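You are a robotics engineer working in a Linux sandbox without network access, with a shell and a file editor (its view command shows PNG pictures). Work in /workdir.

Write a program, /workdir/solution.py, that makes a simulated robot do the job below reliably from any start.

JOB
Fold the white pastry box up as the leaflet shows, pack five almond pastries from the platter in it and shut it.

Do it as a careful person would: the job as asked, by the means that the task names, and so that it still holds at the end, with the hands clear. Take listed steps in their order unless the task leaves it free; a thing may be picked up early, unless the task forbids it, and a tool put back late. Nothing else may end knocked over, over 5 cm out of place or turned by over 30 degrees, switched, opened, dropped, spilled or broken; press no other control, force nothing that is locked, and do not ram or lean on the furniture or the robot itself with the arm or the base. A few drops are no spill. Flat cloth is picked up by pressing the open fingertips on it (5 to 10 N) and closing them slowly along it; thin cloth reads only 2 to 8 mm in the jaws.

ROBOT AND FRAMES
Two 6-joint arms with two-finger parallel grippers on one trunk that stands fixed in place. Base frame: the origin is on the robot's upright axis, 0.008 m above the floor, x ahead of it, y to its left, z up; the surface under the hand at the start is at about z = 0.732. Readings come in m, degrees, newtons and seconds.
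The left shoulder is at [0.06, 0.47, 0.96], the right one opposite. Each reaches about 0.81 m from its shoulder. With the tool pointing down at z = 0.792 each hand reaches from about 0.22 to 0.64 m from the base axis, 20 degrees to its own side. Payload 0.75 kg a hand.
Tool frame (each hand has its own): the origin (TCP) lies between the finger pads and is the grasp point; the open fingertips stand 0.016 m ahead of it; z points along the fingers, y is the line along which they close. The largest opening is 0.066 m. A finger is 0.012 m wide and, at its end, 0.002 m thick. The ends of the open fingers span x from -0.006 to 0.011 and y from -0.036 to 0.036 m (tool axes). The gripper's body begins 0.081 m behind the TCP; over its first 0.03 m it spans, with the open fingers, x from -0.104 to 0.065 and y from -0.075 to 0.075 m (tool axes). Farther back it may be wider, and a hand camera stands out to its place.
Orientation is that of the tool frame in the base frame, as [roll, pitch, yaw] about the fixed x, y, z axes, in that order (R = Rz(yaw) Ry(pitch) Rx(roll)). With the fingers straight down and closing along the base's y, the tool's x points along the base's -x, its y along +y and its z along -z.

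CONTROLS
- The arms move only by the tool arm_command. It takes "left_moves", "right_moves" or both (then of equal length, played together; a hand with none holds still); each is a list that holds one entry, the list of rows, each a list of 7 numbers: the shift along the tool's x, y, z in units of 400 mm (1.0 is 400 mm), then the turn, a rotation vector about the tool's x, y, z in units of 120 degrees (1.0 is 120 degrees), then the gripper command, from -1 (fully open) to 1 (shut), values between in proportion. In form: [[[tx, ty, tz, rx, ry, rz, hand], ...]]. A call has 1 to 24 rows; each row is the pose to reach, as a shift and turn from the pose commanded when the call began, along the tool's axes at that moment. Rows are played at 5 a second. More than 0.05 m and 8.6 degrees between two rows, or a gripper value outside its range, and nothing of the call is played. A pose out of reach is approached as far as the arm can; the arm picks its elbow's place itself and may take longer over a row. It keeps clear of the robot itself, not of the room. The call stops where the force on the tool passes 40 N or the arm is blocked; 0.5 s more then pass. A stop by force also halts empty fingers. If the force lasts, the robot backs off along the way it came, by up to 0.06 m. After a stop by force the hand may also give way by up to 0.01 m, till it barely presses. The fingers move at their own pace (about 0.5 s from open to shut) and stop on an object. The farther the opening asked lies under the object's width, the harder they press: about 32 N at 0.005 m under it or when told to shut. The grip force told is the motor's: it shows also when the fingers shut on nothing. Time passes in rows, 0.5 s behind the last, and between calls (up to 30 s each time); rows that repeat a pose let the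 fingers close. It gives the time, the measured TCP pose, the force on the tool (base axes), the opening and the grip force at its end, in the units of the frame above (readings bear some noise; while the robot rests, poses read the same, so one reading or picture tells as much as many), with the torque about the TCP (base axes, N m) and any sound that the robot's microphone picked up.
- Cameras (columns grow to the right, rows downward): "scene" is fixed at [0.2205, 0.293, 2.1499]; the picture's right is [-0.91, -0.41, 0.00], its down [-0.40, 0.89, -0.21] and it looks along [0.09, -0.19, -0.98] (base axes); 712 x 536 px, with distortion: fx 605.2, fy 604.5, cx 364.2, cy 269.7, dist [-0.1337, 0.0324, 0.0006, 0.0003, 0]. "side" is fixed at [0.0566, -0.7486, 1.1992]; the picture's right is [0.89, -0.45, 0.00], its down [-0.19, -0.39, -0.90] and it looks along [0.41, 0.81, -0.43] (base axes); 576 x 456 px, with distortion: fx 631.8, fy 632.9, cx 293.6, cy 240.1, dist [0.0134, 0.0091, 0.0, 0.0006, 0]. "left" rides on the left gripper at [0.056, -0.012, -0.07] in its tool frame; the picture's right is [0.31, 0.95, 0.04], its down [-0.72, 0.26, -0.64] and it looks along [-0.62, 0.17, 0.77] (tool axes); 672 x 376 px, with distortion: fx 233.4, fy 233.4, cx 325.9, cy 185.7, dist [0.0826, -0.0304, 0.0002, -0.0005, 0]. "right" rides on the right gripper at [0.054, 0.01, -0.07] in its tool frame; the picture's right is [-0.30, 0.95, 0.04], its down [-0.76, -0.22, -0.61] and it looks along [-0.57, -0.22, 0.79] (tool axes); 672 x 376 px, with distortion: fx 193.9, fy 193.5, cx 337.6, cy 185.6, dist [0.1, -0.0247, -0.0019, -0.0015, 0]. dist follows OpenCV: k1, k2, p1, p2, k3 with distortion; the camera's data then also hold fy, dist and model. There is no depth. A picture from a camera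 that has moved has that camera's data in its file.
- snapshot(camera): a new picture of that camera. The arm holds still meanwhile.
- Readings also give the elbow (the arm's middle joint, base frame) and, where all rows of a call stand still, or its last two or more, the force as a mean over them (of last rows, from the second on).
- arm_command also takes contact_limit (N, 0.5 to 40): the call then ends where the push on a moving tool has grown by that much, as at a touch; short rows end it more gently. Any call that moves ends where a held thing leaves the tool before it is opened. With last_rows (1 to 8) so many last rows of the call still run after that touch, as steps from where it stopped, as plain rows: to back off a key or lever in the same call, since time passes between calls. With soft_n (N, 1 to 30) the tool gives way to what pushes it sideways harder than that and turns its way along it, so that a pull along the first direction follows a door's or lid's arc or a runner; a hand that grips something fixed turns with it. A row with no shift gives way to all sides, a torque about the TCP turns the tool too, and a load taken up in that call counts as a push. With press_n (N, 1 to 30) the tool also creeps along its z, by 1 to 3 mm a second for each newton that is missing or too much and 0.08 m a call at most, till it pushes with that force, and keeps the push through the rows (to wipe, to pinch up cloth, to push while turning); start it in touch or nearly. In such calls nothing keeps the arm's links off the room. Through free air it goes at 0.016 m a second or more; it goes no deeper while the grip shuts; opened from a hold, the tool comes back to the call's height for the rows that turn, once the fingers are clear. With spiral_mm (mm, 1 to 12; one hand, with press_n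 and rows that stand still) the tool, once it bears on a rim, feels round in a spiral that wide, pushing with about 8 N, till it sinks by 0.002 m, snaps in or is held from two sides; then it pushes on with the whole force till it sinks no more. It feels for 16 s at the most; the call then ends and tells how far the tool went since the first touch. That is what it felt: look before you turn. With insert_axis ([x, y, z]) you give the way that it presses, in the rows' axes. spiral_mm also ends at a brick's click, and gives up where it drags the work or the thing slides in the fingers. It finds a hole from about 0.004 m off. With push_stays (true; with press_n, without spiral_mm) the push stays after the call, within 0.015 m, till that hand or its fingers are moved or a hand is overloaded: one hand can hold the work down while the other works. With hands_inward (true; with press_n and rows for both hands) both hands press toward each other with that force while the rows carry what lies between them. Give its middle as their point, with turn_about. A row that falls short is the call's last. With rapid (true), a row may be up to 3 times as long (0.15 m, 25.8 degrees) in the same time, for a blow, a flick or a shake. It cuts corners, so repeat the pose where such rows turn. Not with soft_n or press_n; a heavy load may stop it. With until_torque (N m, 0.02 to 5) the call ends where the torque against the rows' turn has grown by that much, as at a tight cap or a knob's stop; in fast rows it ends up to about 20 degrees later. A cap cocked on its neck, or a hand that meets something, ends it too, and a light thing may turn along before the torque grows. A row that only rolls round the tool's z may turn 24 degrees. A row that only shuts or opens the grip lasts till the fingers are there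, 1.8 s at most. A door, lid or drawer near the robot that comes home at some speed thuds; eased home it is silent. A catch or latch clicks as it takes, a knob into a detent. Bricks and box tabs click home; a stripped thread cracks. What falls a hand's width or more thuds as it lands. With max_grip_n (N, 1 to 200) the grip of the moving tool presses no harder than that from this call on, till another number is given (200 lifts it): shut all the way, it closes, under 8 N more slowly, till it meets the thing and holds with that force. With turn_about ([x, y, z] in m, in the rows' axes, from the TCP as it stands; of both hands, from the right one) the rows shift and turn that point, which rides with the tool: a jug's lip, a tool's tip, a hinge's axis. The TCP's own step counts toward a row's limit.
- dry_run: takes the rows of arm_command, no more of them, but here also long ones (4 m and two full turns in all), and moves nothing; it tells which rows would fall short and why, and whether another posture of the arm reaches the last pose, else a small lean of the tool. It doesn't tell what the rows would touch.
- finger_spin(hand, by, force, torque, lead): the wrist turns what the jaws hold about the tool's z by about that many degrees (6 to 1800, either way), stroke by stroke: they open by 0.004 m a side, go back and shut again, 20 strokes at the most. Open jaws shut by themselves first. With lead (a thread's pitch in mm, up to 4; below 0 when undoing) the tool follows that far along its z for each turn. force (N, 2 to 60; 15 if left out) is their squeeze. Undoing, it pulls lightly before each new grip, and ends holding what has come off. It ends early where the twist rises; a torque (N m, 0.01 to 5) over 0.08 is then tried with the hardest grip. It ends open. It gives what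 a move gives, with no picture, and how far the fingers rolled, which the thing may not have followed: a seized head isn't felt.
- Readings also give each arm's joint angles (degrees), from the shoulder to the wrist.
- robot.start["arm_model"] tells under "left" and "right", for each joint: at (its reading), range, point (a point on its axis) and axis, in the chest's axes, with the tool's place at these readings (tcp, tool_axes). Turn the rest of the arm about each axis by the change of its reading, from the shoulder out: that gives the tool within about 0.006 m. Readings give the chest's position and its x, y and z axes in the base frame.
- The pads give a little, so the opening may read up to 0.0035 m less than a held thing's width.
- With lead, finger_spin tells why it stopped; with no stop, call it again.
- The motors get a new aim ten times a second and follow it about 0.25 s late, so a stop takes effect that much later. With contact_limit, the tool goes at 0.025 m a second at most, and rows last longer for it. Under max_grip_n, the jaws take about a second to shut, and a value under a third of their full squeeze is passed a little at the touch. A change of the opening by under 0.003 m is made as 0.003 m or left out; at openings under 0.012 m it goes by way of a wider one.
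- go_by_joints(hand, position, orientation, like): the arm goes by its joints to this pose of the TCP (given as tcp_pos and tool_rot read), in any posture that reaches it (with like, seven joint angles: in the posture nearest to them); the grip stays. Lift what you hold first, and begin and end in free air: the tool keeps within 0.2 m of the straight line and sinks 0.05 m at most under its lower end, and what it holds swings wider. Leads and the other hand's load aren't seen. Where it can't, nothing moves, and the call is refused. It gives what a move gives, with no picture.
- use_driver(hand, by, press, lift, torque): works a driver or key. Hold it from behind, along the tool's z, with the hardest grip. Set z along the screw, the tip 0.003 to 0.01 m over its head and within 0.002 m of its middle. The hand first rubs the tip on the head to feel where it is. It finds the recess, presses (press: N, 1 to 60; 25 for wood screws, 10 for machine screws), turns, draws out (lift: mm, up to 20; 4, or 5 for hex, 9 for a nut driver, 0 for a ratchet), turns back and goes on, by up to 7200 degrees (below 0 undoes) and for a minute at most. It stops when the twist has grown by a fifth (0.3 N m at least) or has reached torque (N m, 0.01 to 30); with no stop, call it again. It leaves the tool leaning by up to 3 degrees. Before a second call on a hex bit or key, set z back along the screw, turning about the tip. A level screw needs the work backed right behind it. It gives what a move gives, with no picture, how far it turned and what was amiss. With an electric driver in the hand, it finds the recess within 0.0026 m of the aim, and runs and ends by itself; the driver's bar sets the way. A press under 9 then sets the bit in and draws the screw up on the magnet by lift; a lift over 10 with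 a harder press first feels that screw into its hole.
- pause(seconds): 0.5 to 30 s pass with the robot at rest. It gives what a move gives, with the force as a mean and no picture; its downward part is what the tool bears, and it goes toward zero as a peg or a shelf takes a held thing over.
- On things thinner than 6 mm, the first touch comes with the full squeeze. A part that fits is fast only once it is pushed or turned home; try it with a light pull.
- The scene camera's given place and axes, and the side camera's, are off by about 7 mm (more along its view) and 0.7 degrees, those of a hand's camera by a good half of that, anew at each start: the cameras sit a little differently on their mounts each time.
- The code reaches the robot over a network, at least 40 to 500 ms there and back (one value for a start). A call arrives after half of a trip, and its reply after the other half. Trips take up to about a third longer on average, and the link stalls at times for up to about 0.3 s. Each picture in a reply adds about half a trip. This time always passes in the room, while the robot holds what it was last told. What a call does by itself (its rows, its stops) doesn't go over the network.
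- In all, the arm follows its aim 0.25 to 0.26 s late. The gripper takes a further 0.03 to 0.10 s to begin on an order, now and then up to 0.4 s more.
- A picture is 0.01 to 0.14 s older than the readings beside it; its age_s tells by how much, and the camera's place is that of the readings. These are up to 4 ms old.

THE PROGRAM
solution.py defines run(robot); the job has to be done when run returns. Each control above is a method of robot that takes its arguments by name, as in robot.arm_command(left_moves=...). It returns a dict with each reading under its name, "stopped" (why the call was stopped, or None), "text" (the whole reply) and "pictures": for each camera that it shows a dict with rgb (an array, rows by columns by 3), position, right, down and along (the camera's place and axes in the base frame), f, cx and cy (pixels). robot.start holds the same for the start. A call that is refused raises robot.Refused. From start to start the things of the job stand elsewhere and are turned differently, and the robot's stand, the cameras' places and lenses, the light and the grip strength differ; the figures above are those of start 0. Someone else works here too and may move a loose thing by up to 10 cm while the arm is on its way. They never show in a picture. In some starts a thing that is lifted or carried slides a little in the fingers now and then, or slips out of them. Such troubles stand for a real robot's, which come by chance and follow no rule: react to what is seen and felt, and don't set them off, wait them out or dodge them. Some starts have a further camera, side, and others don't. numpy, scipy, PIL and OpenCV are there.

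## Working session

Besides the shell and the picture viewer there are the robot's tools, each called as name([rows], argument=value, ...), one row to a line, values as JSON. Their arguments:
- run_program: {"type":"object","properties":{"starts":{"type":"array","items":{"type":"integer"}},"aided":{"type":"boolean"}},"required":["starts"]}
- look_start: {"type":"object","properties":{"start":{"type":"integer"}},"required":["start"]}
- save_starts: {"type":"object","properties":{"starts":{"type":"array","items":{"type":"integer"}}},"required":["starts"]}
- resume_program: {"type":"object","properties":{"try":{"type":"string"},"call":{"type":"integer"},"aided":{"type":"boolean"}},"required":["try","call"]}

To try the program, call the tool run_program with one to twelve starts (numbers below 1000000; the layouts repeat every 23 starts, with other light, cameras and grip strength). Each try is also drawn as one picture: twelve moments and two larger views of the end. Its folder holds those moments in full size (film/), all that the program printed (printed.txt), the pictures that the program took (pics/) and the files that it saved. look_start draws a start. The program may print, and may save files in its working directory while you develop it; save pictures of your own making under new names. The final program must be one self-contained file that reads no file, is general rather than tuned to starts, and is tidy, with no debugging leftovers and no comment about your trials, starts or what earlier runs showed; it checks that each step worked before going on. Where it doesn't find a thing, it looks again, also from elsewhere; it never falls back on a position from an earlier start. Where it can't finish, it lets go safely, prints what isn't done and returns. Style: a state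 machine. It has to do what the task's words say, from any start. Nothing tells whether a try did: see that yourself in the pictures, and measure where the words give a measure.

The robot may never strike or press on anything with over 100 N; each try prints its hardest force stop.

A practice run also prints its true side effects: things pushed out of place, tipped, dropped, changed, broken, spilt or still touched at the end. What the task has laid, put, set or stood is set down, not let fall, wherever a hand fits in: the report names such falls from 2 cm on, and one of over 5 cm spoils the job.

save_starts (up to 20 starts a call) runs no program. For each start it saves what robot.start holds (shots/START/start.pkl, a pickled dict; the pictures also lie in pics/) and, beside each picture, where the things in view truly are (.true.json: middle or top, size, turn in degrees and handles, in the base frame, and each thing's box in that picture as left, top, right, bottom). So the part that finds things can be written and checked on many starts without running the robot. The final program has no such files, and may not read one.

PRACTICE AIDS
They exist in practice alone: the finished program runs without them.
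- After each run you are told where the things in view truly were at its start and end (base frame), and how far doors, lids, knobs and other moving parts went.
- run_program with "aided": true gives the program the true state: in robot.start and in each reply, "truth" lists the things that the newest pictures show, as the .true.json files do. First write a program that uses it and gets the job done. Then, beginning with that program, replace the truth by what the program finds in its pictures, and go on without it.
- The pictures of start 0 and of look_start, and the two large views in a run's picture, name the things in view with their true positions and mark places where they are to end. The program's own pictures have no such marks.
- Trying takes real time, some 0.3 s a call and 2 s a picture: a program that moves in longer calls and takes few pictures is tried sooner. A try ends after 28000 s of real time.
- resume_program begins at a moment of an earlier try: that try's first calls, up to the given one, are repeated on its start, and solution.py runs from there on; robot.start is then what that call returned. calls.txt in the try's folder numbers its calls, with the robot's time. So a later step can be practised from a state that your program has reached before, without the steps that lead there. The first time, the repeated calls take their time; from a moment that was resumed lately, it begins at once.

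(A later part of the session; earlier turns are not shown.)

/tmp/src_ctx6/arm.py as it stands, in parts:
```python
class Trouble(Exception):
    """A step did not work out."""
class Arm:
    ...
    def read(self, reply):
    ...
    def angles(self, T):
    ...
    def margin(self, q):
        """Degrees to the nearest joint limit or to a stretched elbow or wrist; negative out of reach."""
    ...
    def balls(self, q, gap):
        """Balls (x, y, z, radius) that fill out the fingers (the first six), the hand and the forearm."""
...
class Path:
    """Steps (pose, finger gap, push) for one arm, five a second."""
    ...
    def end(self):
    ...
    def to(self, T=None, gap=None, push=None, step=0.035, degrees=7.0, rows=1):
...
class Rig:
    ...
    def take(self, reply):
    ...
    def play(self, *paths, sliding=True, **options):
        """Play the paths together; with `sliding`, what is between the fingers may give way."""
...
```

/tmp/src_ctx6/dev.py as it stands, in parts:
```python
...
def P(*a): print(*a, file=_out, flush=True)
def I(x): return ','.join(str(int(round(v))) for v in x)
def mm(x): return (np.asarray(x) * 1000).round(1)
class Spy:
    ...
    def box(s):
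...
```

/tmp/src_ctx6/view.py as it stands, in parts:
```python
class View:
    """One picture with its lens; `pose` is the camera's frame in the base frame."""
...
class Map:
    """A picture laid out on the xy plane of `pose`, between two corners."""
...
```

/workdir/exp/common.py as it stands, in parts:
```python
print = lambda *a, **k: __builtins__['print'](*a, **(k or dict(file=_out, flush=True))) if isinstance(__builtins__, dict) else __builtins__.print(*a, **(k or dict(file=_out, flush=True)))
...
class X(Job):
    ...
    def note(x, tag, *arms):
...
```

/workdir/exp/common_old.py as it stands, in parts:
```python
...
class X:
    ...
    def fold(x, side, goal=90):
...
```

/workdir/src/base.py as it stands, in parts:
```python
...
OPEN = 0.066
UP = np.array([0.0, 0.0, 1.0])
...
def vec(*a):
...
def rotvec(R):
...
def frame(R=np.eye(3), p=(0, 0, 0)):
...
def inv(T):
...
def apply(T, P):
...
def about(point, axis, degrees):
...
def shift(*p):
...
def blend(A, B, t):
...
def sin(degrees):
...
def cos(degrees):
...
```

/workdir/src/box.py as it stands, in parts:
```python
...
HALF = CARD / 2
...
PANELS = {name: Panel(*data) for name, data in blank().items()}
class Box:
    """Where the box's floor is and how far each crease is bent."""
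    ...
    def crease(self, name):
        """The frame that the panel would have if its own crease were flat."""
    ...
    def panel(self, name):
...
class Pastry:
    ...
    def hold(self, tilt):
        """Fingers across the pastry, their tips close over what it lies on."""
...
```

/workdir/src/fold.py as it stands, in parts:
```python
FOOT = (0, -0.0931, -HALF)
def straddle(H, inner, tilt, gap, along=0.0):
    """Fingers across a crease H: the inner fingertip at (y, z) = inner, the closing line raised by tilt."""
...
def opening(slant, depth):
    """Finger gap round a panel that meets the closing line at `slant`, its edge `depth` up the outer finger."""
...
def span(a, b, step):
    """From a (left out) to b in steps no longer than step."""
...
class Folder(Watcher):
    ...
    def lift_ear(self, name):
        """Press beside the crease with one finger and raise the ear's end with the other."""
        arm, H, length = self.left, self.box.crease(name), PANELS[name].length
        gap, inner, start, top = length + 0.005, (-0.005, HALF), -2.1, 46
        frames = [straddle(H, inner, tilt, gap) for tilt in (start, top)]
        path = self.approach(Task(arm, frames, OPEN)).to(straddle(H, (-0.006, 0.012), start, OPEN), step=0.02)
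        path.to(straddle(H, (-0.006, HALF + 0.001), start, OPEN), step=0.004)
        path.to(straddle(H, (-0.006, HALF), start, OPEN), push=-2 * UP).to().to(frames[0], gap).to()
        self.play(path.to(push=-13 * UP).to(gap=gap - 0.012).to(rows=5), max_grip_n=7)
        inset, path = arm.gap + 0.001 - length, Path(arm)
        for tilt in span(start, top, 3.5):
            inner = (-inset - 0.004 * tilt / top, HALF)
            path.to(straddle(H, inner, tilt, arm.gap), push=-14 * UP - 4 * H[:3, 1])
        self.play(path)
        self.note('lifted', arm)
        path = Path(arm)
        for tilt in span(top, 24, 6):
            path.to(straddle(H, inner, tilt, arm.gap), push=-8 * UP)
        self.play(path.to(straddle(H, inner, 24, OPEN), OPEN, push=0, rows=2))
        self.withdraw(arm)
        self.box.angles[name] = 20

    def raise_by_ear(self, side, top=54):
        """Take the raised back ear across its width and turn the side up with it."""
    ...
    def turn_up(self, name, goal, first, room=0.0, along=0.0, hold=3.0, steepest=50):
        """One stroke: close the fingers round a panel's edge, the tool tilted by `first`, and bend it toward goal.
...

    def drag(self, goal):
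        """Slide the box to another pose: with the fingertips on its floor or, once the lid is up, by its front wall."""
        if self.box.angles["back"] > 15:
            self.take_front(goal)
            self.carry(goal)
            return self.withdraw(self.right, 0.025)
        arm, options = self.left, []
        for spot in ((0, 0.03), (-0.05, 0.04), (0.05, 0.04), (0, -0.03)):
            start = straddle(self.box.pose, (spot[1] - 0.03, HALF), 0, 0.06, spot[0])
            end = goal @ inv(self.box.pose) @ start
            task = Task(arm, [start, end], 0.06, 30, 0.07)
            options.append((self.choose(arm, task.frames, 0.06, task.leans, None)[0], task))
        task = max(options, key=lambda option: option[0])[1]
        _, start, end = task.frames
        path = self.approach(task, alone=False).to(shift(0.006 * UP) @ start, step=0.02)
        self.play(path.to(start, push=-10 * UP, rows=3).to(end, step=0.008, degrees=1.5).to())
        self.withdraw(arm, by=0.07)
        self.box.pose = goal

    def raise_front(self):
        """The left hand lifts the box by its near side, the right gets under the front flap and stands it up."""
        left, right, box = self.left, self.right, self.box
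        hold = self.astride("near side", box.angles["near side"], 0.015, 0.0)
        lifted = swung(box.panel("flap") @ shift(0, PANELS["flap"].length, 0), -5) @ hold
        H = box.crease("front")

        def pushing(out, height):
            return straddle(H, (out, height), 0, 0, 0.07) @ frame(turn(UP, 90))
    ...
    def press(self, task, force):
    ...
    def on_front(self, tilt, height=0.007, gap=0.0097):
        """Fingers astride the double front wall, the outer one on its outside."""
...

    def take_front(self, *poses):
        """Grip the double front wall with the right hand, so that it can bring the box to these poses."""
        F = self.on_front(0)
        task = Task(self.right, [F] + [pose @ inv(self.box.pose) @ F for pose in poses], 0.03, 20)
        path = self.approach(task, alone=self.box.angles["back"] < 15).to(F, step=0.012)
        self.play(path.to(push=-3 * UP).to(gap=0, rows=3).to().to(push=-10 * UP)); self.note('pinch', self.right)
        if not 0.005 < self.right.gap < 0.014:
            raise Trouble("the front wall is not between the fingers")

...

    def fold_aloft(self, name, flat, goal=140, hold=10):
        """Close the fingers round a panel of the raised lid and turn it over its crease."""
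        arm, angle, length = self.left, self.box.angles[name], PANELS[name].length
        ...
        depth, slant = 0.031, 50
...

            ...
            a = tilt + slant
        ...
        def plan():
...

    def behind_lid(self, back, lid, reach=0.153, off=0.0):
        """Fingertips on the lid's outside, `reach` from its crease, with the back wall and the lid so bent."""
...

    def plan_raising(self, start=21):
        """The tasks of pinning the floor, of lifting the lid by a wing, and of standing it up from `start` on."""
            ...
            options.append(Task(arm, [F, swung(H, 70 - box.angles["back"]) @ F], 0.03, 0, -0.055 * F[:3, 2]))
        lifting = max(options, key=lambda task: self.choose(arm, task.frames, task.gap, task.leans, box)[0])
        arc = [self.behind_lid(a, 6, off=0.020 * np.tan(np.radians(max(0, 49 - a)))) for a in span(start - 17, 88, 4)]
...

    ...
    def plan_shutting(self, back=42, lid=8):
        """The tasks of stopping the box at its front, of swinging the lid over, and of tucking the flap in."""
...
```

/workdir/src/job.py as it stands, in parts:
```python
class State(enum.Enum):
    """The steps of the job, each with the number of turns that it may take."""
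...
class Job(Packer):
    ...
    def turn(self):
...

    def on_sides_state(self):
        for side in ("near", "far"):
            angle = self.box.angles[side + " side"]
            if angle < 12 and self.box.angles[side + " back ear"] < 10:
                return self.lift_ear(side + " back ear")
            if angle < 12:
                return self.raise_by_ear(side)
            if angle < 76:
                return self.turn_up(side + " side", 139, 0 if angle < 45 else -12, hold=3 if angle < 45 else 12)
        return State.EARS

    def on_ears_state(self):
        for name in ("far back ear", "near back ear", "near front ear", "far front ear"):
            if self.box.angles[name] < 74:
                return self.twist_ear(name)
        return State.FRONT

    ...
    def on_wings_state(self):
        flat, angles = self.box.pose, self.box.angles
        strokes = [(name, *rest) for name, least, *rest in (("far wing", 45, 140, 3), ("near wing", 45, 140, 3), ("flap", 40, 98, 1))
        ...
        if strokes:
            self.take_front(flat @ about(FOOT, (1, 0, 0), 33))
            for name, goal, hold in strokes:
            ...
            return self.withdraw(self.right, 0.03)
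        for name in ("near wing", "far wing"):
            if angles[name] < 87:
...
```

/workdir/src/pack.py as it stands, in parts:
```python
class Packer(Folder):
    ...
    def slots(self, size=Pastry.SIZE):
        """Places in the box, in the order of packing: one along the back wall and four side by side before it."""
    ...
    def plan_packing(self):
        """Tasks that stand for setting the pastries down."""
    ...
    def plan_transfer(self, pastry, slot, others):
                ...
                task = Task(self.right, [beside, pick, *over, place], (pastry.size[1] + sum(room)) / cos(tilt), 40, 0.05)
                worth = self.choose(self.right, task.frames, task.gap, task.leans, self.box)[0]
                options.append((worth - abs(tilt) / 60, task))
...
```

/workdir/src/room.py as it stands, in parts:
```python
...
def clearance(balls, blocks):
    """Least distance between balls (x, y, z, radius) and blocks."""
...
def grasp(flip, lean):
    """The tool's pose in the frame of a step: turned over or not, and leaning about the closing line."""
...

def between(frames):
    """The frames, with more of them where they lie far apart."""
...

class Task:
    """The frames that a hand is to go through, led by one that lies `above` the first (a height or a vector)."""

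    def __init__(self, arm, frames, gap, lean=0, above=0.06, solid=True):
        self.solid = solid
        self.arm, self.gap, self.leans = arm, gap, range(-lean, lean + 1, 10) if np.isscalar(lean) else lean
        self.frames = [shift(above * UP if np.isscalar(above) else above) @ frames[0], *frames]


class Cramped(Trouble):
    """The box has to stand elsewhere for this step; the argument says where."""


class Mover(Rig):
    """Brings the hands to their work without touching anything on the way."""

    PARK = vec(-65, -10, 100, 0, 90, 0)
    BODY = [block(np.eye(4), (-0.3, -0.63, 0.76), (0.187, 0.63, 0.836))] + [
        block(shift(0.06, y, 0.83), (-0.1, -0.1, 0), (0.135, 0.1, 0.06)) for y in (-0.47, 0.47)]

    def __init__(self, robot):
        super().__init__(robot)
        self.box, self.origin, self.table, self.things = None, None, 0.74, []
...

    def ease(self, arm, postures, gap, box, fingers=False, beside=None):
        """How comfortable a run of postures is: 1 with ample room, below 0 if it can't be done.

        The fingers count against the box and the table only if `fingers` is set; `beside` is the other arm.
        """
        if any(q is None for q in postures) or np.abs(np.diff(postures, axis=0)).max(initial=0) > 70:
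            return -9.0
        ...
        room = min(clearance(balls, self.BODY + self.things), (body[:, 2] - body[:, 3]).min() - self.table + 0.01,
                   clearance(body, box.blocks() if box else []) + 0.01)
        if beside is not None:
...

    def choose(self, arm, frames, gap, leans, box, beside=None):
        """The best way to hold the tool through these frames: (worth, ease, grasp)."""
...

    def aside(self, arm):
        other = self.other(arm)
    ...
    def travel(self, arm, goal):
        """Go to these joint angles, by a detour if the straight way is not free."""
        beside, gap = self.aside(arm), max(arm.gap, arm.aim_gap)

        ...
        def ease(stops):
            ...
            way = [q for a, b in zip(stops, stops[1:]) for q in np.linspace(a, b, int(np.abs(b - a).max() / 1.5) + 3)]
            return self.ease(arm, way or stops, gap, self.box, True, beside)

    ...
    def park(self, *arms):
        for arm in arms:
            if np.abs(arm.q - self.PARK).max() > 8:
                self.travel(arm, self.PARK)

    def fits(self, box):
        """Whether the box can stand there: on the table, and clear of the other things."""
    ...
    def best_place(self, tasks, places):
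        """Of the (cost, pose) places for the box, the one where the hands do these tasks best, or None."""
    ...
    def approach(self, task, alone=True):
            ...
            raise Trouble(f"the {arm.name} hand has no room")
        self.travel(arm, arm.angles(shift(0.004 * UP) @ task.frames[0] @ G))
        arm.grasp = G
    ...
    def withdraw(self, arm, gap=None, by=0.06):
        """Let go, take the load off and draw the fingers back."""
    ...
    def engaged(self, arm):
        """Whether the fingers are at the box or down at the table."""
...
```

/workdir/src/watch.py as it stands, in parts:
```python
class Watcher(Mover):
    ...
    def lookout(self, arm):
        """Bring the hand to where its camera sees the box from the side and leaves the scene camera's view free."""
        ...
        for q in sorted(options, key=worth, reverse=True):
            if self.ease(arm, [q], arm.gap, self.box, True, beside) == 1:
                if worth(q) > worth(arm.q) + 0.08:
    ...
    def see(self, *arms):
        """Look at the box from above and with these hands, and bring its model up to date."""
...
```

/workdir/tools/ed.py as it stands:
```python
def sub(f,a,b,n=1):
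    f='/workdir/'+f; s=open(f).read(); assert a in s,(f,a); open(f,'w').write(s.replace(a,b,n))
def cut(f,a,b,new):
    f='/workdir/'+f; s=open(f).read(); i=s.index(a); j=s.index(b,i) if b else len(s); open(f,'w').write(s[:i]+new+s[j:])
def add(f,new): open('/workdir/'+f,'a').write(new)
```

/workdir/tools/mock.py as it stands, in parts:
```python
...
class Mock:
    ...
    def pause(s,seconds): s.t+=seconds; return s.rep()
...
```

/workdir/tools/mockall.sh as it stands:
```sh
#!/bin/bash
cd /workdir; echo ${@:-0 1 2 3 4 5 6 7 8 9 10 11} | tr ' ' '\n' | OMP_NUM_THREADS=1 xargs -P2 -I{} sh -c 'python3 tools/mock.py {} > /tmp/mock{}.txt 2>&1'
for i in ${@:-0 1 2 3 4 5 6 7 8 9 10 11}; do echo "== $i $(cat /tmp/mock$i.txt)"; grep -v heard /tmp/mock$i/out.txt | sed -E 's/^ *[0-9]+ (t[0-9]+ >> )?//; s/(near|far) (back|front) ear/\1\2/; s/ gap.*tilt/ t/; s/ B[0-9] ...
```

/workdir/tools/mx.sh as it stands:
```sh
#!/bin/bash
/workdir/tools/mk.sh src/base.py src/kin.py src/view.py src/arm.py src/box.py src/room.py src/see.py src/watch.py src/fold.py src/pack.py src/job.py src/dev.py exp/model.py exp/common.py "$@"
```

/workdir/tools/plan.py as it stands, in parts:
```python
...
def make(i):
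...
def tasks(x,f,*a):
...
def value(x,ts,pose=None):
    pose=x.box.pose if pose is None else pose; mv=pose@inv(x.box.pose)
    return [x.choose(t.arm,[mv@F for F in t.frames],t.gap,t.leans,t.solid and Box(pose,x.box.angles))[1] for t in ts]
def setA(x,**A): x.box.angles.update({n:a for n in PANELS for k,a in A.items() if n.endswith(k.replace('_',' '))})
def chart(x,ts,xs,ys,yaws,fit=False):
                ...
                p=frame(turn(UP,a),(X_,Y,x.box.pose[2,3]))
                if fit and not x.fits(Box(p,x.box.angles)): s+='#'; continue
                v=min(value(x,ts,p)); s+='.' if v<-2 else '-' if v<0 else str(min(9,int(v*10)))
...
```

View /workdir/start0/pics/000_side.png

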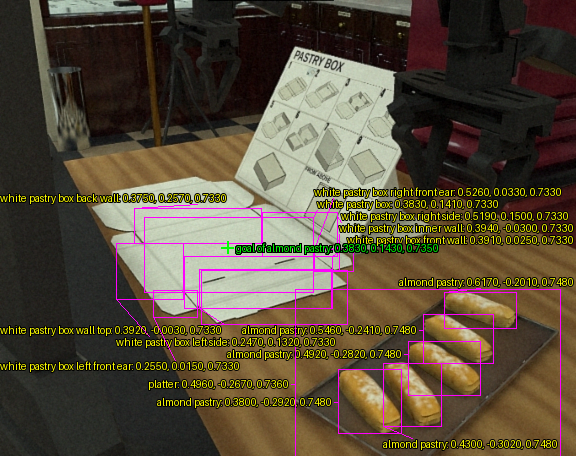

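```bash
cd /workdir && python3 - <<'E'
exec(open('/workdir/tools/ed.py').read())
R='src/room.py'
cut(R,'class Task:','class Mover','''class Task:
    """The frames that a hand is to go through, led by one that lies `above` the first (a height or a vector).

    The tool may lean by up to `lean`, or by the angles listed there. The hand keeps off the box if that is `solid`.
    """

    def __init__(self, arm, frames, gap, lean=0, above=0.06, solid=True):
        self.arm, self.gap, self.solid = arm, gap, solid
        self.leans = sorted(range(-lean, lean + 1, 10) if np.isscalar(lean) else lean, key=abs)
        self.frames = [shift(above * UP if np.isscalar(above) else above) @ frames[0], *frames]
        self.samples = spaced(self.frames)


class Cramped(Trouble):
    """The box has to stand elsewhere for this step; the arguments are the poses that lead there."""


class Stuck(Trouble):
    """There is no place for the box where this step can be done."""


''')
cut(R,'def between(','class Task','''def spaced(frames):
    """Frames along the way through the given ones, not far apart and not needlessly close."""
    def apart(A, B):
        return max(np.linalg.norm(B[:3, 3] - A[:3, 3]) / 0.04, np.linalg.norm(rotvec(A[:3, :3].T @ B[:3, :3])) / 14)

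    out = [frames[0]]
    for B in frames[1:]:
        A, count = out[-1], int(apart(out[-1], B))
        if apart(A, B) > 0.45 or B is frames[-1]:
            out += [blend(A, B, t) for t in np.arange(1, count + 1) / (count + 1)] + [B]
    return out


''')
sub(R,'def ease(self, arm, postures, gap, box, fingers','def ease(self, arm, postures, gap, blocks, fingers')
sub(R,'The fingers count against the box and','The fingers count against the blocks and')
sub(R,'clearance(body, box.blocks() if box else []) + 0.01','clearance(body, blocks) + 0.01')
cut(R,'    def choose(','    def aside','''    def choose(self, task, move=np.eye(4), beside=None, least=-99.0):
        """The best way to hold the tool through a task, the box being moved by `move`: (worth, ease, grasp)."""
        arm, best = task.arm, (-99.0, -99.0, None)
        blocks = Box(move @ self.box.pose, self.box.angles).blocks() if task.solid else []
        for lean, flip in itertools.product(task.leans, (0, 1)):
            if best[0] > 1 - abs(lean) / 150:
                break
            G = grasp(flip, lean)
            postures = list(itertools.takewhile(lambda q: q is not None and arm.margin(q) / 10 > least,
                                                (arm.angles(move @ F @ G) for F in task.samples)))
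            if len(postures) == len(task.samples):
                ease = self.ease(arm, postures, task.gap, blocks, beside=beside)
                worth = ease - abs(lean) / 150 - abs(postures[0][5] - arm.q[5]) / 4000
                best = max(best, (worth, ease, G), key=lambda option: option[0])
        return best

''')
sub(R,'        if any(q is None for q in postures) or np.abs','        if np.abs')
sub(R,'beside, gap = self.aside(arm), max(arm.gap, arm.aim_gap)','beside, gap, blocks = self.aside(arm), max(arm.gap, arm.aim_gap), self.box.blocks() if self.box else []')
sub(R,'way or stops, gap, self.box, True','way or stops, gap, blocks, True')
cut(R,'    def fits(','        self.travel(arm, arm.angles(shift(0.004','''    def best_place(self, tasks, place, low, high):
        """Search the poses `place(*x)` for one near x = 0 where these tasks are easy: the ease, and the poses that lead there."""
        here, rim = self.box.pose, apply(inv(self.box.pose), self.box.rim())
        low_points = [apply(inv(here), F[:3, 3]) for task in tasks for F in task.samples if F[2, 3] < self.table + 0.05]

        def spare(pose):
            return clearance(np.pad(apply(pose, rim), ((0, 0), (0, 1))), self.BODY + self.things)

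        def on_table(pose):
            u, v, _ = apply(inv(self.origin) @ pose, [vec(0, 0, 0), *low_points]).T
            return -0.065 < u[0] < 0.16 and -0.35 < v[0] < 0.14 and u.min() > -0.174

        def way_to(pose):
            if on_table(pose) and spare(pose) > enough:
                corners = [frame(pose[:3, :3], (A[0, 3], B[1, 3], pose[2, 3])) for A, B in ((here, pose), (pose, here))]
                for way in [[pose]] + [[corner, pose] for corner in corners]:
                    if all(spare(F) > enough - 0.002 for F in spaced([here, *way])):
                        return way

        random, enough, best = np.random.default_rng(0), min(0.01, spare(here) - 0.001), (-9.0, -9.0, [], 0 * vec(*low))
        for count, scale in ((500, None), (80, 0.15), (60, 0.07), (40, 0.03)):
            xs = best[3] + random.normal(0, scale, (count, len(low))) * (vec(*high) - low) if scale else random.uniform(low, high, (count, len(low)))
            for x in sorted(np.clip(xs, low, high), key=np.linalg.norm):
                cost, ease, pose = np.linalg.norm(x) / 400, 0.8, place(*x)
                way = ease - cost > best[0] and way_to(pose)
                for task in tasks:
                    if way and ease - cost > best[0]:
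                        ease = min(ease, self.choose(task, pose @ inv(here), least=best[0] + cost)[1])
                if way and ease - cost - 2 * max(0, 0.3 - ease) > best[0]:
                    best = ease - cost - 2 * max(0, 0.3 - ease), ease, way, x
        return best[1:3]

    def make_room(self, *tasks):
        """Make sure that the box stands where the hands can do these tasks."""
        def place(x, y, yaw):
            return shift(x / 1000, y / 1000, 0) @ self.box.pose @ frame(turn(UP, yaw / 4))

        now = min(self.choose(task)[1] for task in tasks)
        if now < 0.3:
            ease, way = self.best_place(tasks, place, (-130, -280, -110), (130, 200, 110))
            if ease > max(-0.1, now + 0.4 * (now > -0.05)):
                raise Cramped(*way)
        if now < -0.1:
            raise Stuck("there is no room for the hands")

    def approach(self, task, alone=True):
        """Bring the hand to the first frame of the task, held so that it can go through all of them."""
        arm, other = task.arm, self.other(task.arm)
        if alone:
            self.make_room(task)
        if not self.engaged(other) and self.choose(task, beside=self.aside(arm) + (0, 0, 0, 0.04))[0] < self.choose(task)[0]:
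            self.park(other)
        _, ease, G = self.choose(task, beside=self.aside(arm))
        if ease < -0.3:
            raise Trouble(f"the {arm.name} hand has no room")
''')
sub('src/watch.py','arm.gap, self.box, True, beside','arm.gap, self.box.blocks(), True, beside')
F='src/fold.py'
cut(F,'    def drag(','    def raise_front','''    def drag(self, *poses):
        """Slide the box through these poses: with the fingertips on its floor or, once the lid is up, by its front wall."""
        if self.box.angles["back"] > 15:
            self.take_front(*poses)
            for pose in poses:
                self.carry(pose)
            return self.withdraw(self.right, 0.025)
        options = []
        for u, v in ((0, 0.03), (-0.05, 0.04), (0.05, 0.04), (0, -0.03)):
            start = straddle(np.eye(4), (v - 0.03, HALF), 0, 0.06, u)
            options.append(Task(self.left, [pose @ start for pose in (self.box.pose, *poses)], 0.06, 30, 0.07, False))
        task = max(options, key=lambda task: self.choose(task)[0] - 0.05 * options.index(task))
        self.press(task, 10)
        path = Path(self.left)
        for F in task.frames[2:]:
            path.to(F, step=0.008, degrees=1.5)
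        self.play(path.to()); self.note('dragged', self.left)
        self.withdraw(self.left, by=0.07)
        self.box.pose = poses[-1]

''')
sub(F,'''        frames = [straddle(H, inner, tilt, gap) for tilt in (start, top)]
''','''        H = shift(np.copysign(0.008, -PANELS[name].flat[0, 3]) * self.box.pose[:3, 0]) @ H
        frames = [straddle(H, inner, tilt, gap) for tilt in (start, top)]
''')
cut(F,'    def take_front(','    def fold_aloft','''    def holding_front(self, *poses):
        """The task of holding the front wall while the box goes through these poses."""
        frames = [pose @ inv(self.box.pose) @ self.on_front(-5 if pose[2, 1] > 0.05 else 6) for pose in poses]
        return Task(self.right, frames, 0.03, (20, -20), 0.06 * (poses[0][2, 1] < 0.05), False)

    def take_front(self, *poses):
        """Grip the double front wall with the right hand, so that it can bring the box to these poses."""
        path = self.approach(self.holding_front(self.box.pose, *poses), alone=False)
        path.to(shift(0.055 * UP) @ self.on_front(0)).to().to(self.on_front(0), step=0.012)
        self.play(path.to(push=-3 * UP).to(gap=0, rows=3).to().to(push=-10 * UP)); self.note('pinch', self.right)
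        if not 0.005 < self.right.gap < 0.014:
            raise Trouble("the front wall is not between the fingers")

    def carry(self, pose):
        """With the front wall in the right hand, slide the box and tip it on its front edge."""
        self.play(Path(self.right).to(self.holding_front(pose).frames[1], push=-9 * UP, step=0.008, degrees=3).to())
        self.box.pose = pose

    def round_edge(self, name, tilt, slant, depth=0.031):
        """Fingers round the edge of a wing or the flap, which meets the closing line at `slant`."""
        H, a = self.box.crease(name), tilt + slant
        edge = PANELS[name].length * vec(cos(a), sin(a)) + HALF * vec(sin(a), -cos(a))
        along = apply(inv(H) @ self.box.panel("lid"), (0, 0.1, 0))[0]
        return straddle(H, edge + depth * vec(sin(tilt), -cos(tilt)), tilt, -opening(slant, depth), along)

    def plan_aloft(self, name, goal):
        H, angle = self.box.crease(name), self.box.angles[name]
        wide = straddle(H, (0.002, 0.006), angle - 30, OPEN, apply(inv(H) @ self.box.panel("lid"), (0, 0.1, 0))[0])
        frames = [self.round_edge(name, *grip) for grip in ((angle - 50, 50), (angle - 50, 90), (goal - 87, 90))]
        return Task(self.left, [wide, *frames], OPEN, 40, 0.045 * H[:3, 2])

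    def fold_lid(self, strokes):
        """The right hand tips the box forward, so that its lid floats, and the left makes these (panel, goal, hold) strokes."""
        def place(x, y, yaw, tip):
            return shift(x / 1000, y / 1000, 0) @ flat @ about(FOOT, UP, yaw / 3) @ about(FOOT, (1, 0, 0), 10 + tip / 2)

        flat, poses = self.box.pose, []
        self.make_room(self.holding_front(flat))
        holding = Task(self.right, [self.on_front(-5)], 0.01, (20, -20), 0, False)
        for name, goal, _ in strokes:
            ease, way = self.best_place([holding, self.plan_aloft(name, goal)], place, (-80, -50, -75, 0), (80, 80, 75, 40))
            if ease < -0.1:
                raise Stuck("there is no room to fold the lid")
            poses.append(way[-1]); P('present', round(ease, 1), I(mm(way[-1][:3, 3])), I(rotvec(way[-1][:3, :3])))
        self.take_front(*poses)
        for pose, stroke in zip(poses, strokes):
            self.lookout(self.left)
            self.carry(pose)
            self.see(self.left); self.note('tipped', self.right)
            self.fold_aloft(*stroke)
        self.lookout(self.left)
        self.carry(flat)
        self.withdraw(self.right, 0.03)

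''')
cut(F,'    def fold_aloft','    def behind_lid','''    def fold_aloft(self, name, goal, hold):
        """Close the fingers round a panel of the floating lid and turn it over its crease."""
        arm, task, first, last = self.left, self.plan_aloft(name, goal), self.box.angles[name] - 50, goal - 87
        path = self.approach(task, alone=False).to(task.frames[1], step=0.012).to(task.frames[2], opening(50, 0.031), rows=5)
        for slant in span(50, 90, 3.5):
            path.to(self.round_edge(name, first, slant), max(0, opening(slant, 0.031) - 0.010))
        self.play(path.to(gap=0, rows=2)); self.note('shut', arm, self.right)
        path = Path(arm)
        for tilt in span(first, last, 4.5):
            path.to(self.round_edge(name, tilt, 90))
        self.play(path); self.note('top', arm, self.right)
        self.take(self.robot.pause(seconds=hold))
        path = Path(arm)
        for tilt in span(last, 0.58 * goal - 90, 6):
            path.to(self.round_edge(name, tilt, 90))
        self.play(path.to(gap=0.03, rows=3).to().to(path.end[0] @ shift(0, 0, -0.055), step=0.015))
        self.box.angles[name] = 0.55 * goal

''')
sub(F,'self.choose(arm, task.frames, task.gap, task.leans, box)[0])','self.choose(task)[0])')
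sub('src/pack.py','self.choose(self.right, task.frames, task.gap, task.leans, self.box)[0]','self.choose(task)[0]')
J='src/job.py'
cut(J,'    def on_sides_state','    def on_ears_state','''    def on_sides_state(self):
        sides = [side for side in ("near", "far") if self.box.angles[side + " side"] < 76]
        for side in sorted(sides, key=lambda side: self.box.angles[side + " side"] + self.box.angles[side + " back ear"] < 10):
            angle = self.box.angles[side + " side"]
            try:
                if angle > 12:
                    return self.turn_up(side + " side", 139, 0 if angle < 45 else -12, hold=3 if angle < 45 else 12)
                return self.raise_by_ear(side) if self.box.angles[side + " back ear"] > 10 else self.lift_ear(side + " back ear")
            except Stuck:
                continue
        if sides:
            raise Stuck("there is no room for the hand")
        return State.EARS

''')
cut(J,'            self.take_front(flat @','        for name in ("near wing"','            return self.fold_lid(strokes)\n')
sub(J,'flat, angles = self.box.pose, self.box.angles','angles = self.box.angles')
sub('tools/plan.py',"x.choose(t.arm,[mv@F for F in t.frames],t.gap,t.leans,t.solid and Box(pose,x.box.angles))[1]","x.choose(t,mv)[1]")
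E
sed -i "s/cut -c1-1100/sed -E 's\/While [a-z ]*:\/!\/g; s\/twist_ear \/\/g; s\/turn_up \/\/g; s\/fold_aloft [a-z ]*;\/\/g' | cut -c1-760/" tools/mockall.sh; tools/mx.sh exp/all.py; time tools/mockall.sh
```

```text
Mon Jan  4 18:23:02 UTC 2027
== 0 mock ok 243 calls 589 s
drag 367,162/6;drag 350,157/5;far side;drag 411,113/12;drag 423,76/14;drag 435,18/18;near side;drag 414,32/21;near side;farback;drag 397,27/19;farback;nearback;drag 422,23/16;nearback;nearfront;drag 395,54/14;nearfront;farfront;drag 322,179/0;farfront;raise_front;drag 399,167/13;raise_front;crease_front;drag 392,180/11;crease_front;lock_front;drag 366,136/14;lock_front;seat_front;14 ! there is no room to fold the lid;Not done: folding the wings and the flap, raising the lid, packing the pastries, shutting the box;

== 1 mock ok 322 calls 862 s
drag 417,229/9;near side;far side;farback;nearback;nearfront;farfront;drag 378,242/8;farfront;raise_front;drag 401,251/8;raise_front;crease_front;lock_front;drag 343,108/-15;lock_front;seat_front;present 0.6 349,88,784 21,1,4;present 0.8 368,101,782 19,-4,-24;present 0.8 348,103,772 13,-2,-15;take_front 349,88/4;press_over near wing;press_over far wing;drag 352,55/-10;lift_lid;stand_lid;slot 0 worth 0.48 t -0.44;slot 1 worth 0.75 t -0.17  ;slot 2 worth 0.92 t 0.00  ;slot 3 worth 0.99 t 0.00  ;slot 4 worth 0.99 t 0.00  ;shut_lid;

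== 2 mock ok 328 calls 873 s
near side;far side;farback;nearback;nearfront;farfront;drag 373,239/-4;farfront;raise_front;drag 405,227/-8;raise_front;crease_front;lock_front;drag 370,114/1;lock_front;seat_front;present 0.8 391,104,769 17,2,12;present 0.8 373,114,781 26,0,-2;present 0.8 369,113,757 10,0,1;take_front 391,104/12;press_over near wing;press_over far wing;drag 354,72/3;lift_lid;stand_lid;slot 0 worth 0.47 t 0.44;slot 1 worth 0.62 t -0.31  ;slot 2 worth 0.85 t 0.00  ;slot 3 worth 0.93 t 0.00  ;slot 4 worth 0.98 t 0.00  ;shut_lid;

== 3 mock ok 233 calls 616 s
near side;drag 437,245/23;far side;farback;nearback;nearfront;farfront;drag 406,269/25;farfront;raise_front;drag 411,211/13;raise_front;crease_front;lock_front;drag 439,135/19;lock_front;seat_front;drag 464,71/14;present 0.8 456,91,771 21,5,25;present 0.8 468,71,772 22,3,14;present 0.8 464,69,762 16,2,13;take_front 456,91/25;press_over near wing;press_over far wing;10 ! there is no room for the hands;Not done: raising the lid, packing the pastries, shutting the box;

== 4 mock ok 230 calls 614 s
near side;far side;farback;nearback;nearfront;farfront;drag 403,294/5;farfront;raise_front;drag 402,223/11;raise_front;crease_front;lock_front;drag 413,149/20;lock_front;seat_front;drag 415,109/3;present 0.8 409,136,754 13,1,13;present 0.8 451,121,766 21,-1,-8;present 0.8 413,119,750 10,0,2;take_front 409,136/13;press_over near wing;press_over far wing;10 ! there is no room for the hands;Not done: raising the lid, packing the pastries, shutting the box;

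== 5 mock ok 316 calls 848 s
near side;drag 415,226/0;far side;farback;nearback;nearfront;farfront;drag 386,252/-3;farfront;raise_front;crease_front;lock_front;drag 393,129/9;lock_front;seat_front;present 0.8 410,101,767 10,1,13;present 0.8 450,126,773 14,-1,-7;present 0.8 392,125,767 10,1,9;take_front 410,101/13;press_over near wing;press_over far wing;drag 378,78/5;lift_lid;stand_lid;slot 0 worth 0.35 t -0.53;slot 1 worth 0.60 t 0.17  ;slot 2 worth 0.84 t 0.00  ;slot 3 worth 0.91 t 0.00  ;slot 4 worth 0.94 t 0.00  ;shut_lid;

== 6 mock ok 195 calls 488 s
drag 433,191/15;near side;drag 408,204/15;far side;farback;nearback;nearfront;farfront;drag 372,225/15;farfront;raise_front;drag 381,208/24;raise_front;crease_front;lock_front;drag 380,130/22;lock_front;seat_front;14 ! there is no room to fold the lid;Not done: folding the wings and the flap, raising the lid, packing the pastries, shutting the box;

== 7 mock ok 137 calls 355 s
near side;drag 427,249/12;far side;farback;nearback;nearfront;farfront;drag 390,256/15;farfront;raise_front;! the right hand has no room;raise_front;! the right hand has no room;raise_front;! the right hand has no room;raise_front;! the right hand has no room;raise_front;! the right hand has no room;raise_front;! the right hand has no room;Not done: raising the front wall, bending the inner wall, locking the inner wall, folding the wings and the flap, raising the lid, packing the pastries, shutting the box;

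== 8 mock ok 337 calls 893 s
drag 421,177/12;near side;drag 404,194/11;far side;farback;nearback;nearfront;farfront;drag 367,215/12;farfront;raise_front;drag 397,214/13;raise_front;crease_front;lock_front;drag 367,141/15;lock_front;seat_front;present 0.5 398,155,766 11,1,11;present 0.8 410,112,783 22,0,3;present 0.8 388,142,765 10,1,9;take_front 397,155/11;press_over near wing;drag 398,144/9;press_over near wing;press_over far wing;drag 357,81/5;lift_lid;stand_lid;slot 0 worth 0.28 t 0.53;slot 1 worth 0.72 t 0.00  ;slot 2 worth 0.86 t 0.00  ;slot 3 worth 0.92 t 0.00  ;slot 4 worth 0.98 t 0.00  ;shut_lid;

== 9 mock ok 353 calls 927 s
drag 402,89/0;drag 413,90/-0;near side;drag 354,142/2;far side;farback;nearback;nearfront;drag 364,138/4;nearfront;farfront;drag 326,171/4;farfront;raise_front;drag 398,175/11;raise_front;crease_front;lock_front;drag 380,134/13;lock_front;seat_front;present 0.8 407,114,769 13,1,12;present 0.8 400,119,783 22,1,5;present 0.8 388,126,764 10,1,9;take_front 407,114/12;press_over near wing;drag 396,130/8;press_over near wing;press_over far wing;drag 369,69/8;lift_lid;stand_lid;slot 0 worth 0.50 t 0.31;slot 1 worth 0.72 t 0.00  ;slot 2 worth 0.86 t 0.00  ;slot 3 worth 0.92 t 0.00  ;slot 4 worth 0.99 t 0.00  ;shut_lid;

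== 10 mock ok 331 calls 887 s
near side;drag 381,167/10;far side;farback;nearback;nearfront;farfront;drag 368,227/-9;farfront;raise_front;drag 401,228/-12;raise_front;crease_front;lock_front;drag 413,106/-12;lock_front;seat_front;present 0.8 406,145,762 12,1,12;present 0.8 417,105,769 16,-2,-15;present 0.8 412,105,759 10,-1,-11;take_front 406,145/12;press_over near wing;press_over far wing;drag 395,36/-7;lift_lid;stand_lid;slot 0 worth 0.50 t -0.44;slot 1 worth 0.84 t 0.00  ;slot 2 worth 0.93 t 0.00  ;slot 3 worth 0.94 t 0.00  ;slot 4 worth 0.99 t 0.00  ;shut_lid;

== 11 mock ok 371 calls 962 s
drag 404,166/1;drag 411,178/-4;near side;drag 377,194/-4;far side;farback;nearback;drag 385,196/-5;nearback;nearfront;drag 409,191/-0;nearfront;farfront;drag 363,223/4;farfront;raise_front;drag 405,221/8;raise_front;crease_front;lock_front;drag 354,138/14;lock_front;seat_front;present 0.6 386,107,752 11,1,8;present 0.8 437,136,764 19,-2,-10;present 0.8 380,151,751 11,1,6;take_front 386,107/8;press_over near wing;drag 395,118/6;press_over near wing;press_over far wing;drag 359,72/6;lift_lid;stand_lid;slot 0 worth -0.19 t -0.53;slot 1 worth 0.48 t 0.44  ;slot 2 worth 0.84 t 0.00  ;slot 3 worth 0.91 t 0.00  ;slot 4 worth 0.98 t 0.00  ;shut_lid;

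real	2m23.945s
user	4m35.611s
sys	0m0.749s
```

```bash
cd /workdir && python3 - <<'E'
exec(open('/workdir/tools/ed.py').read())
sub('tools/plan.py',"not x.fits(Box(p,x.box.angles))","not fits(x,p)")
add('tools/plan.py','''def fits(x,p):
    u,v,_=apply(inv(x.origin),p[:3,3]); return -.065<u<.16 and -.35<v<.14 and clearance(np.pad(Box(p,x.box.angles).rim(),((0,0),(0,1))),x.BODY+x.things)>.008
def put(x,X_,Y,a): x.box.pose=frame(turn(UP,a),(X_/1000,Y/1000,x.box.pose[2,3]))
TRAY=dict(side=90,ear=90,front=90,rim=90,inner=90)
''')
E
cat > /tmp/p.py <<'E'
exec(open('/workdir/tools/plan.py').read())
x=make(4); setA(x,**TRAY,wing=92,flap=52); put(x,415,109,3)
ts=[*x.plan_packing(),*x.plan_raising(),*x.plan_shutting()]
for p in ((415,109,3),(420,90,-6),(425,85,-15)):
    print(p,np.round(value(x,ts,frame(turn(UP,p[2]),(p[0]/1e3,p[1]/1e3,x.box.pose[2,3]))),1))
x=make(3); setA(x,**TRAY,wing=92,flap=52); put(x,464,71,14)
ts=[*x.plan_packing(),*x.plan_raising(),*x.plan_shutting()]
for p in ((464,71,14),(470,50,0),(480,40,-6)):
    print(p,np.round(value(x,ts,frame(turn(UP,p[2]),(p[0]/1e3,p[1]/1e3,x.box.pose[2,3]))),1))
x.things=[]
xs=np.arange(.32,.49,.02); ys=np.arange(-.04,.17,.02); print(ys[::-1].round(2))
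for n,t in (('pack',ts[:3]),('raise',ts[3:6]),('shut',ts[6:])): print(n); chart(x,t,xs,ys,(-24,-12,0,12,24))
x=make(6); setA(x,**TRAY); put(x,380,130,22); flat=x.box.pose
def place(X_, y, yaw, tip): return shift(X_ / 1000, y / 1000, 0) @ flat @ about(FOOT, UP, yaw / 3) @ about(FOOT, (1, 0, 0), 10 + tip / 2)
for n,g in (('far wing',140),('near wing',140),('flap',98)):
    print(n,x.best_place([x.plan_aloft(n,g)],place,(-80, -50, -75, 0), (80, 80, 75, 40))[0],x.best_place([Task(x.right, [x.on_front(-5)], 0.01, (20, -20), 0, False),x.plan_aloft(n,g)],place,(-80, -80, -95, 0), (120, 80, 75, 60)))
E
python3 /tmp/p.py
```

```text
(415, 109, 3) [-99. -99.   1.  -2.   1.   1.   1.   1. -99.]
(420, 90, -6) [-99.    0.    1.    0.6   1.    1.    0.5   1.  -99. ]
(425, 85, -15) [-99.    0.7   1.    0.7   1.    1.    0.4   1.  -99. ]
(464, 71, 14) [ -2.2 -99.    1.  -99.    1.    1.    1.    1.   -9. ]
(470, 50, 0) [ -2.6 -99.    1.    0.4   1.    1.    0.9   1.    0.6]
(480, 40, -6) [-99.   -2.6   1.    0.6   1.    1.    0.6   1.    0.1]
[ 0.16  0.14  0.12  0.1   0.08  0.06  0.04  0.02  0.   -0.02 -0.04]
pack
0.48 .........17 | ........279 | .........47 | ........... | ...........
0.46 .........59 | ........599 | .......1589 | ..........3 | ...........
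0.44 ........399 | .......3899 | ......26999 | ........048 | ...........
0.42 .......1799 | ......06999 | .....179999 | .......1699 | ..........4
0.40 .......5999 | ......39999 | .....499999 | ......26999 | ........058
0.38 ......28999 | .....069999 | ....0699999 | .....279999 | .......1699
0.36 ......59999 | .....389999 | ....3899999 | ....2799999 | ......16999
0.34 .....277999 | .....446677 | ....5555555 | ...16999999 | .....169999
0.32 .....-00133 | ....------- | ...-------- | ..000000000 | ....0699999
raise
0.48 ........... | .....489998 | ......4898. | .......23.. | ...........
0.46 ........... | ....3899999 | .....489992 | ......378.. | ...........
0.44 ...23344432 | ...27999999 | ....3899998 | .....37772. | ...........
0.42 ..389999887 | ..169999999 | ...27999999 | ....----... | ...........
0.40 .1479999997 | ..599999999 | ..169999999 | ...----.... | ...........
0.38 .0247999865 | .3899999999 | ..---055555 | ...---..... | ...........
0.36 .-024798643 | 06999999999 | .---------- | ....-...... | ...........
0.34 ----1366421 | 33689999998 | ....------- | ........... | ...........
0.32 -----02420. | ------36666 | .....------ | ........... | ...........
shut
0.48 ........... | ........999 | ......78999 | ......99999 | .......3588
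0.46 .......3986 | .......7899 | .....259999 | .....899999 | .....258876
0.44 ......66999 | ......46999 | ......89999 | ....1999999 | ....2798765
0.42 .....379999 | .....029999 | .....299999 | ....9999999 | ....9976543
0.40 .....699999 | .....099999 | .....999999 | ...69999999 | ...99765431
0.38 ....2799999 | .....999999 | ....8999999 | ...99999999 | ...77643210
0.36 ....4799999 | ...22999999 | ....8999999 | ..679999999 | ..------0..
0.34 ....4555555 | ...47999999 | ...69999999 | ..499999998 | ..------...
0.32 ....------- | ..049999999 | ...49999999 | .2.99999877 | ......--...
far wing -0.25405583434268025 (np.float64(-0.254153301134947), [array([[ 0.9961, -0.0851,  0.0212,  0.4353],
       [ 0.0877,  0.9666, -0.2407,  0.1346],
       [ 0.    ,  0.2416,  0.9704,  0.7604],
       [ 0.    ,  0.    ,  0.    ,  1.    ]])])
near wing 0.7697747313365414 (np.float64(0.7819759971158627), [array([[ 0.9931, -0.1092,  0.0436,  0.442 ],
       [ 0.1176,  0.9225, -0.3678,  0.124 ],
       [ 0.    ,  0.3703,  0.9289,  0.7724],
       [ 0.    ,  0.    ,  0.    ,  1.    ]])])
flap 0.8 (0.8, [array([[ 0.9932, -0.1131,  0.0291,  0.4421],
       [ 0.1168,  0.9618, -0.2477,  0.1336],
       [ 0.    ,  0.2494,  0.9684,  0.7612],
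       [ 0.    ,  0.    ,  0.    ,  1.    ]])])
```

```bash
cd /workdir && python3 - <<'E'
exec(open('/workdir/tools/ed.py').read())
add('tools/plan.py','''def why(x,t,pose=None,beside=None):
    pose=x.box.pose if pose is None else pose; mv=pose@inv(x.box.pose); w,e,G=x.choose(t,mv,beside)
    if G is None: print('unreachable',[int(t.arm.margin(t.arm.angles(mv@F@grasp(0,t.leans[0])))) for F in t.samples],[int(t.arm.margin(t.arm.angles(mv@F@grasp(1,t.leans[0])))) for F in t.samples]); return
    qs=[t.arm.angles(mv@F@G) for F in t.samples]; B=t.arm.balls(qs,t.gap); bl=Box(pose,x.box.angles).blocks()
    print('ease %.2f'%e,'G',I(rotvec(G[:3,:3])),'margin',I([t.arm.margin(q) for q in qs]))
    for n,f in (('body',lambda b:clearance(b,x.BODY)),('things',lambda b:clearance(b,x.things)),('table',lambda b:(b[6:,2]-b[6:,3]).min()-x.table),('box',lambda b:clearance(b[6:],bl))):
        v=[1000*f(b) for b in B]
        if min(v)<15: print('  ',n,I(v))
''')
E
cat > /tmp/p.py <<'E'
exec(open('/workdir/tools/plan.py').read())
x=make(6); setA(x,**TRAY); put(x,380,130,22); flat=x.box.pose
t=x.plan_aloft('far wing',140); h=Task(x.right, [x.on_front(-5)], 0.01, (20, -20), 0, False)
for p in ((435,135,5,14),(390,130,10,20),(390,150,22,25),(390,150,35,28),(420,170,45,28)):
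    pose=frame(turn(UP,p[2]),(p[0]/1e3,p[1]/1e3,flat[2,3]))@about(FOOT,(1,0,0),p[3]); print(p,fits(x,pose),value(x,[h],pose)); why(x,t,pose)
print(inv(x.leaflet[0][0]).round(2)[:3], x.leaflet[0][1:])
x=make(4); setA(x,**TRAY,wing=92,flap=52,back=42,lid=8); put(x,415,109,3)
for s in x.slots(): why(x,Task(x.left,[s.hold(0)],.045,30))
x=make(7); setA(x,side=80,ear=85); put(x,390,256,15)
a,b=tasks(x,'raise_front'); why(x,a); G=x.choose(a)[2]; why(x,b); why(x,b,beside=x.left.balls(x.left.angles(a.frames[-1]@G),0))
E
python3 /tmp/p.py
```

```text
(435, 135, 5, 14) True [1.0]
ease -0.25 G -62,0,169 margin 18,16,14,9,4,6,17,26,34,40,34,23,18,24
   box 66,51,39,34,29,35,33,32,30,29,28,25,9,-14
(390, 130, 10, 20) False [1.0]
ease 0.62 G 0,-20,0 margin 23,27,27,21,13,11,24,36,45,50,35,20,10,17
   box 79,58,37,31,22,37,45,52,57,57,55,49,26,-1
(390, 150, 22, 25) True [1.0]
ease 0.77 G 0,-10,0 margin 20,23,27,20,14,11,22,32,43,54,53,45,41,39
   box 90,69,48,41,32,47,54,62,68,69,67,54,29,2
(390, 150, 35, 28) True [np.float64(0.7239078827774434)]
ease 0.78 G 0,0,0 margin 15,19,23,19,15,12,19,26,33,40,45,49,51,50
   box 99,78,57,50,41,56,63,71,74,73,71,54,29,2
(420, 170, 45, 28) True [-99.0]
ease 0.78 G 0,0,0 margin 18,22,26,22,19,16,22,28,34,39,43,45,46,45
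   box 99,78,57,50,41,56,63,71,74,73,71,54,29,2
[[ 0.85 -0.34  0.4   0.7 ]
 [ 0.31  0.94  0.14  0.27]
 [-0.42  0.    0.91  0.74]] (array([ 0.    , -0.3046,  0.    ]), array([0.3   , 0.1268, 0.3   ]))
ease 1.00 G 0,0,0 margin 36,33,30
ease 1.00 G 0,0,180 margin 16,14,11
ease 1.00 G 0,0,180 margin 23,21,18
ease 1.00 G 0,0,180 margin 29,26,23
ease 1.00 G 0,0,180 margin 34,30,27
ease 0.68 G -47,0,174 margin 42,38,34,42
   body 49,25,10,28
ease 0.38 G 0,-35,0 margin 23,20,18,15,15,14,11,6,4
   things 46,26,6,6,33,61,86,109,113
ease -0.93 G 0,-45,0 margin 23,20,18,15,15,16,14,10,9
   things 29,9,-11,-12,16,44,70,94,98
```

```bash
cd /workdir && cat > /tmp/p.py <<'E'
exec(open('/workdir/tools/plan.py').read())
x=make(6); setA(x,**TRAY); put(x,380,130,22); flat=x.box.pose
t=x.plan_aloft('far wing',140)
pose=frame(turn(UP,22),(.39,.15,flat[2,3]))@about(FOOT,(1,0,0),25)
for F in spaced([flat,pose]): print([round(1000*clearance(np.pad(Box(F,x.box.angles).rim(),((0,0),(0,1))),[b])) for b in x.BODY+x.things], apply(inv(x.origin),F[:3,3]))
print(x.best_place([t],lambda a:pose,(0,),(1,))[0])
E
python3 /tmp/p.py
```

```text
[22, 393, 92, 213, 67] [-0.0517 -0.0442  0.    ]
[-25, 394, -5, 213, 63] [-0.0437 -0.0406  0.0196]
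[21, 399, 20, 217, 62] [-0.0356 -0.037   0.0392]
-9.0
```

```bash
cd /workdir && cat > /tmp/p.py <<'E'
exec(open('/workdir/tools/plan.py').read())
ims=[]
for i in (0,1,6,8,9,3):
    x=make(i); print(i,x.box.rim()[:,0].min().round(3), x.box.pose[2,3])
    v=View(x.s.start['pictures']['scene']); m=Map(v,shift(0,0,.82),(-.05,-.6),(.35,.7),.002); im=np.clip(m.rgb*2.5,0,255).astype(np.uint8).copy()
    for X_ in (.15,.187): im[::4,int((X_+.05)/.002)]=(0,255,0)
    ims.append(im)
cv2.imwrite('/tmp/a.png',np.hstack(ims)[::-1,:,::-1])
E
python3 /tmp/p.py
```

```text
0 0.216 0.733
1 0.197 0.751
6 0.195 0.738
8 0.163 0.749
9 0.15 0.748
3 0.223 0.737
```

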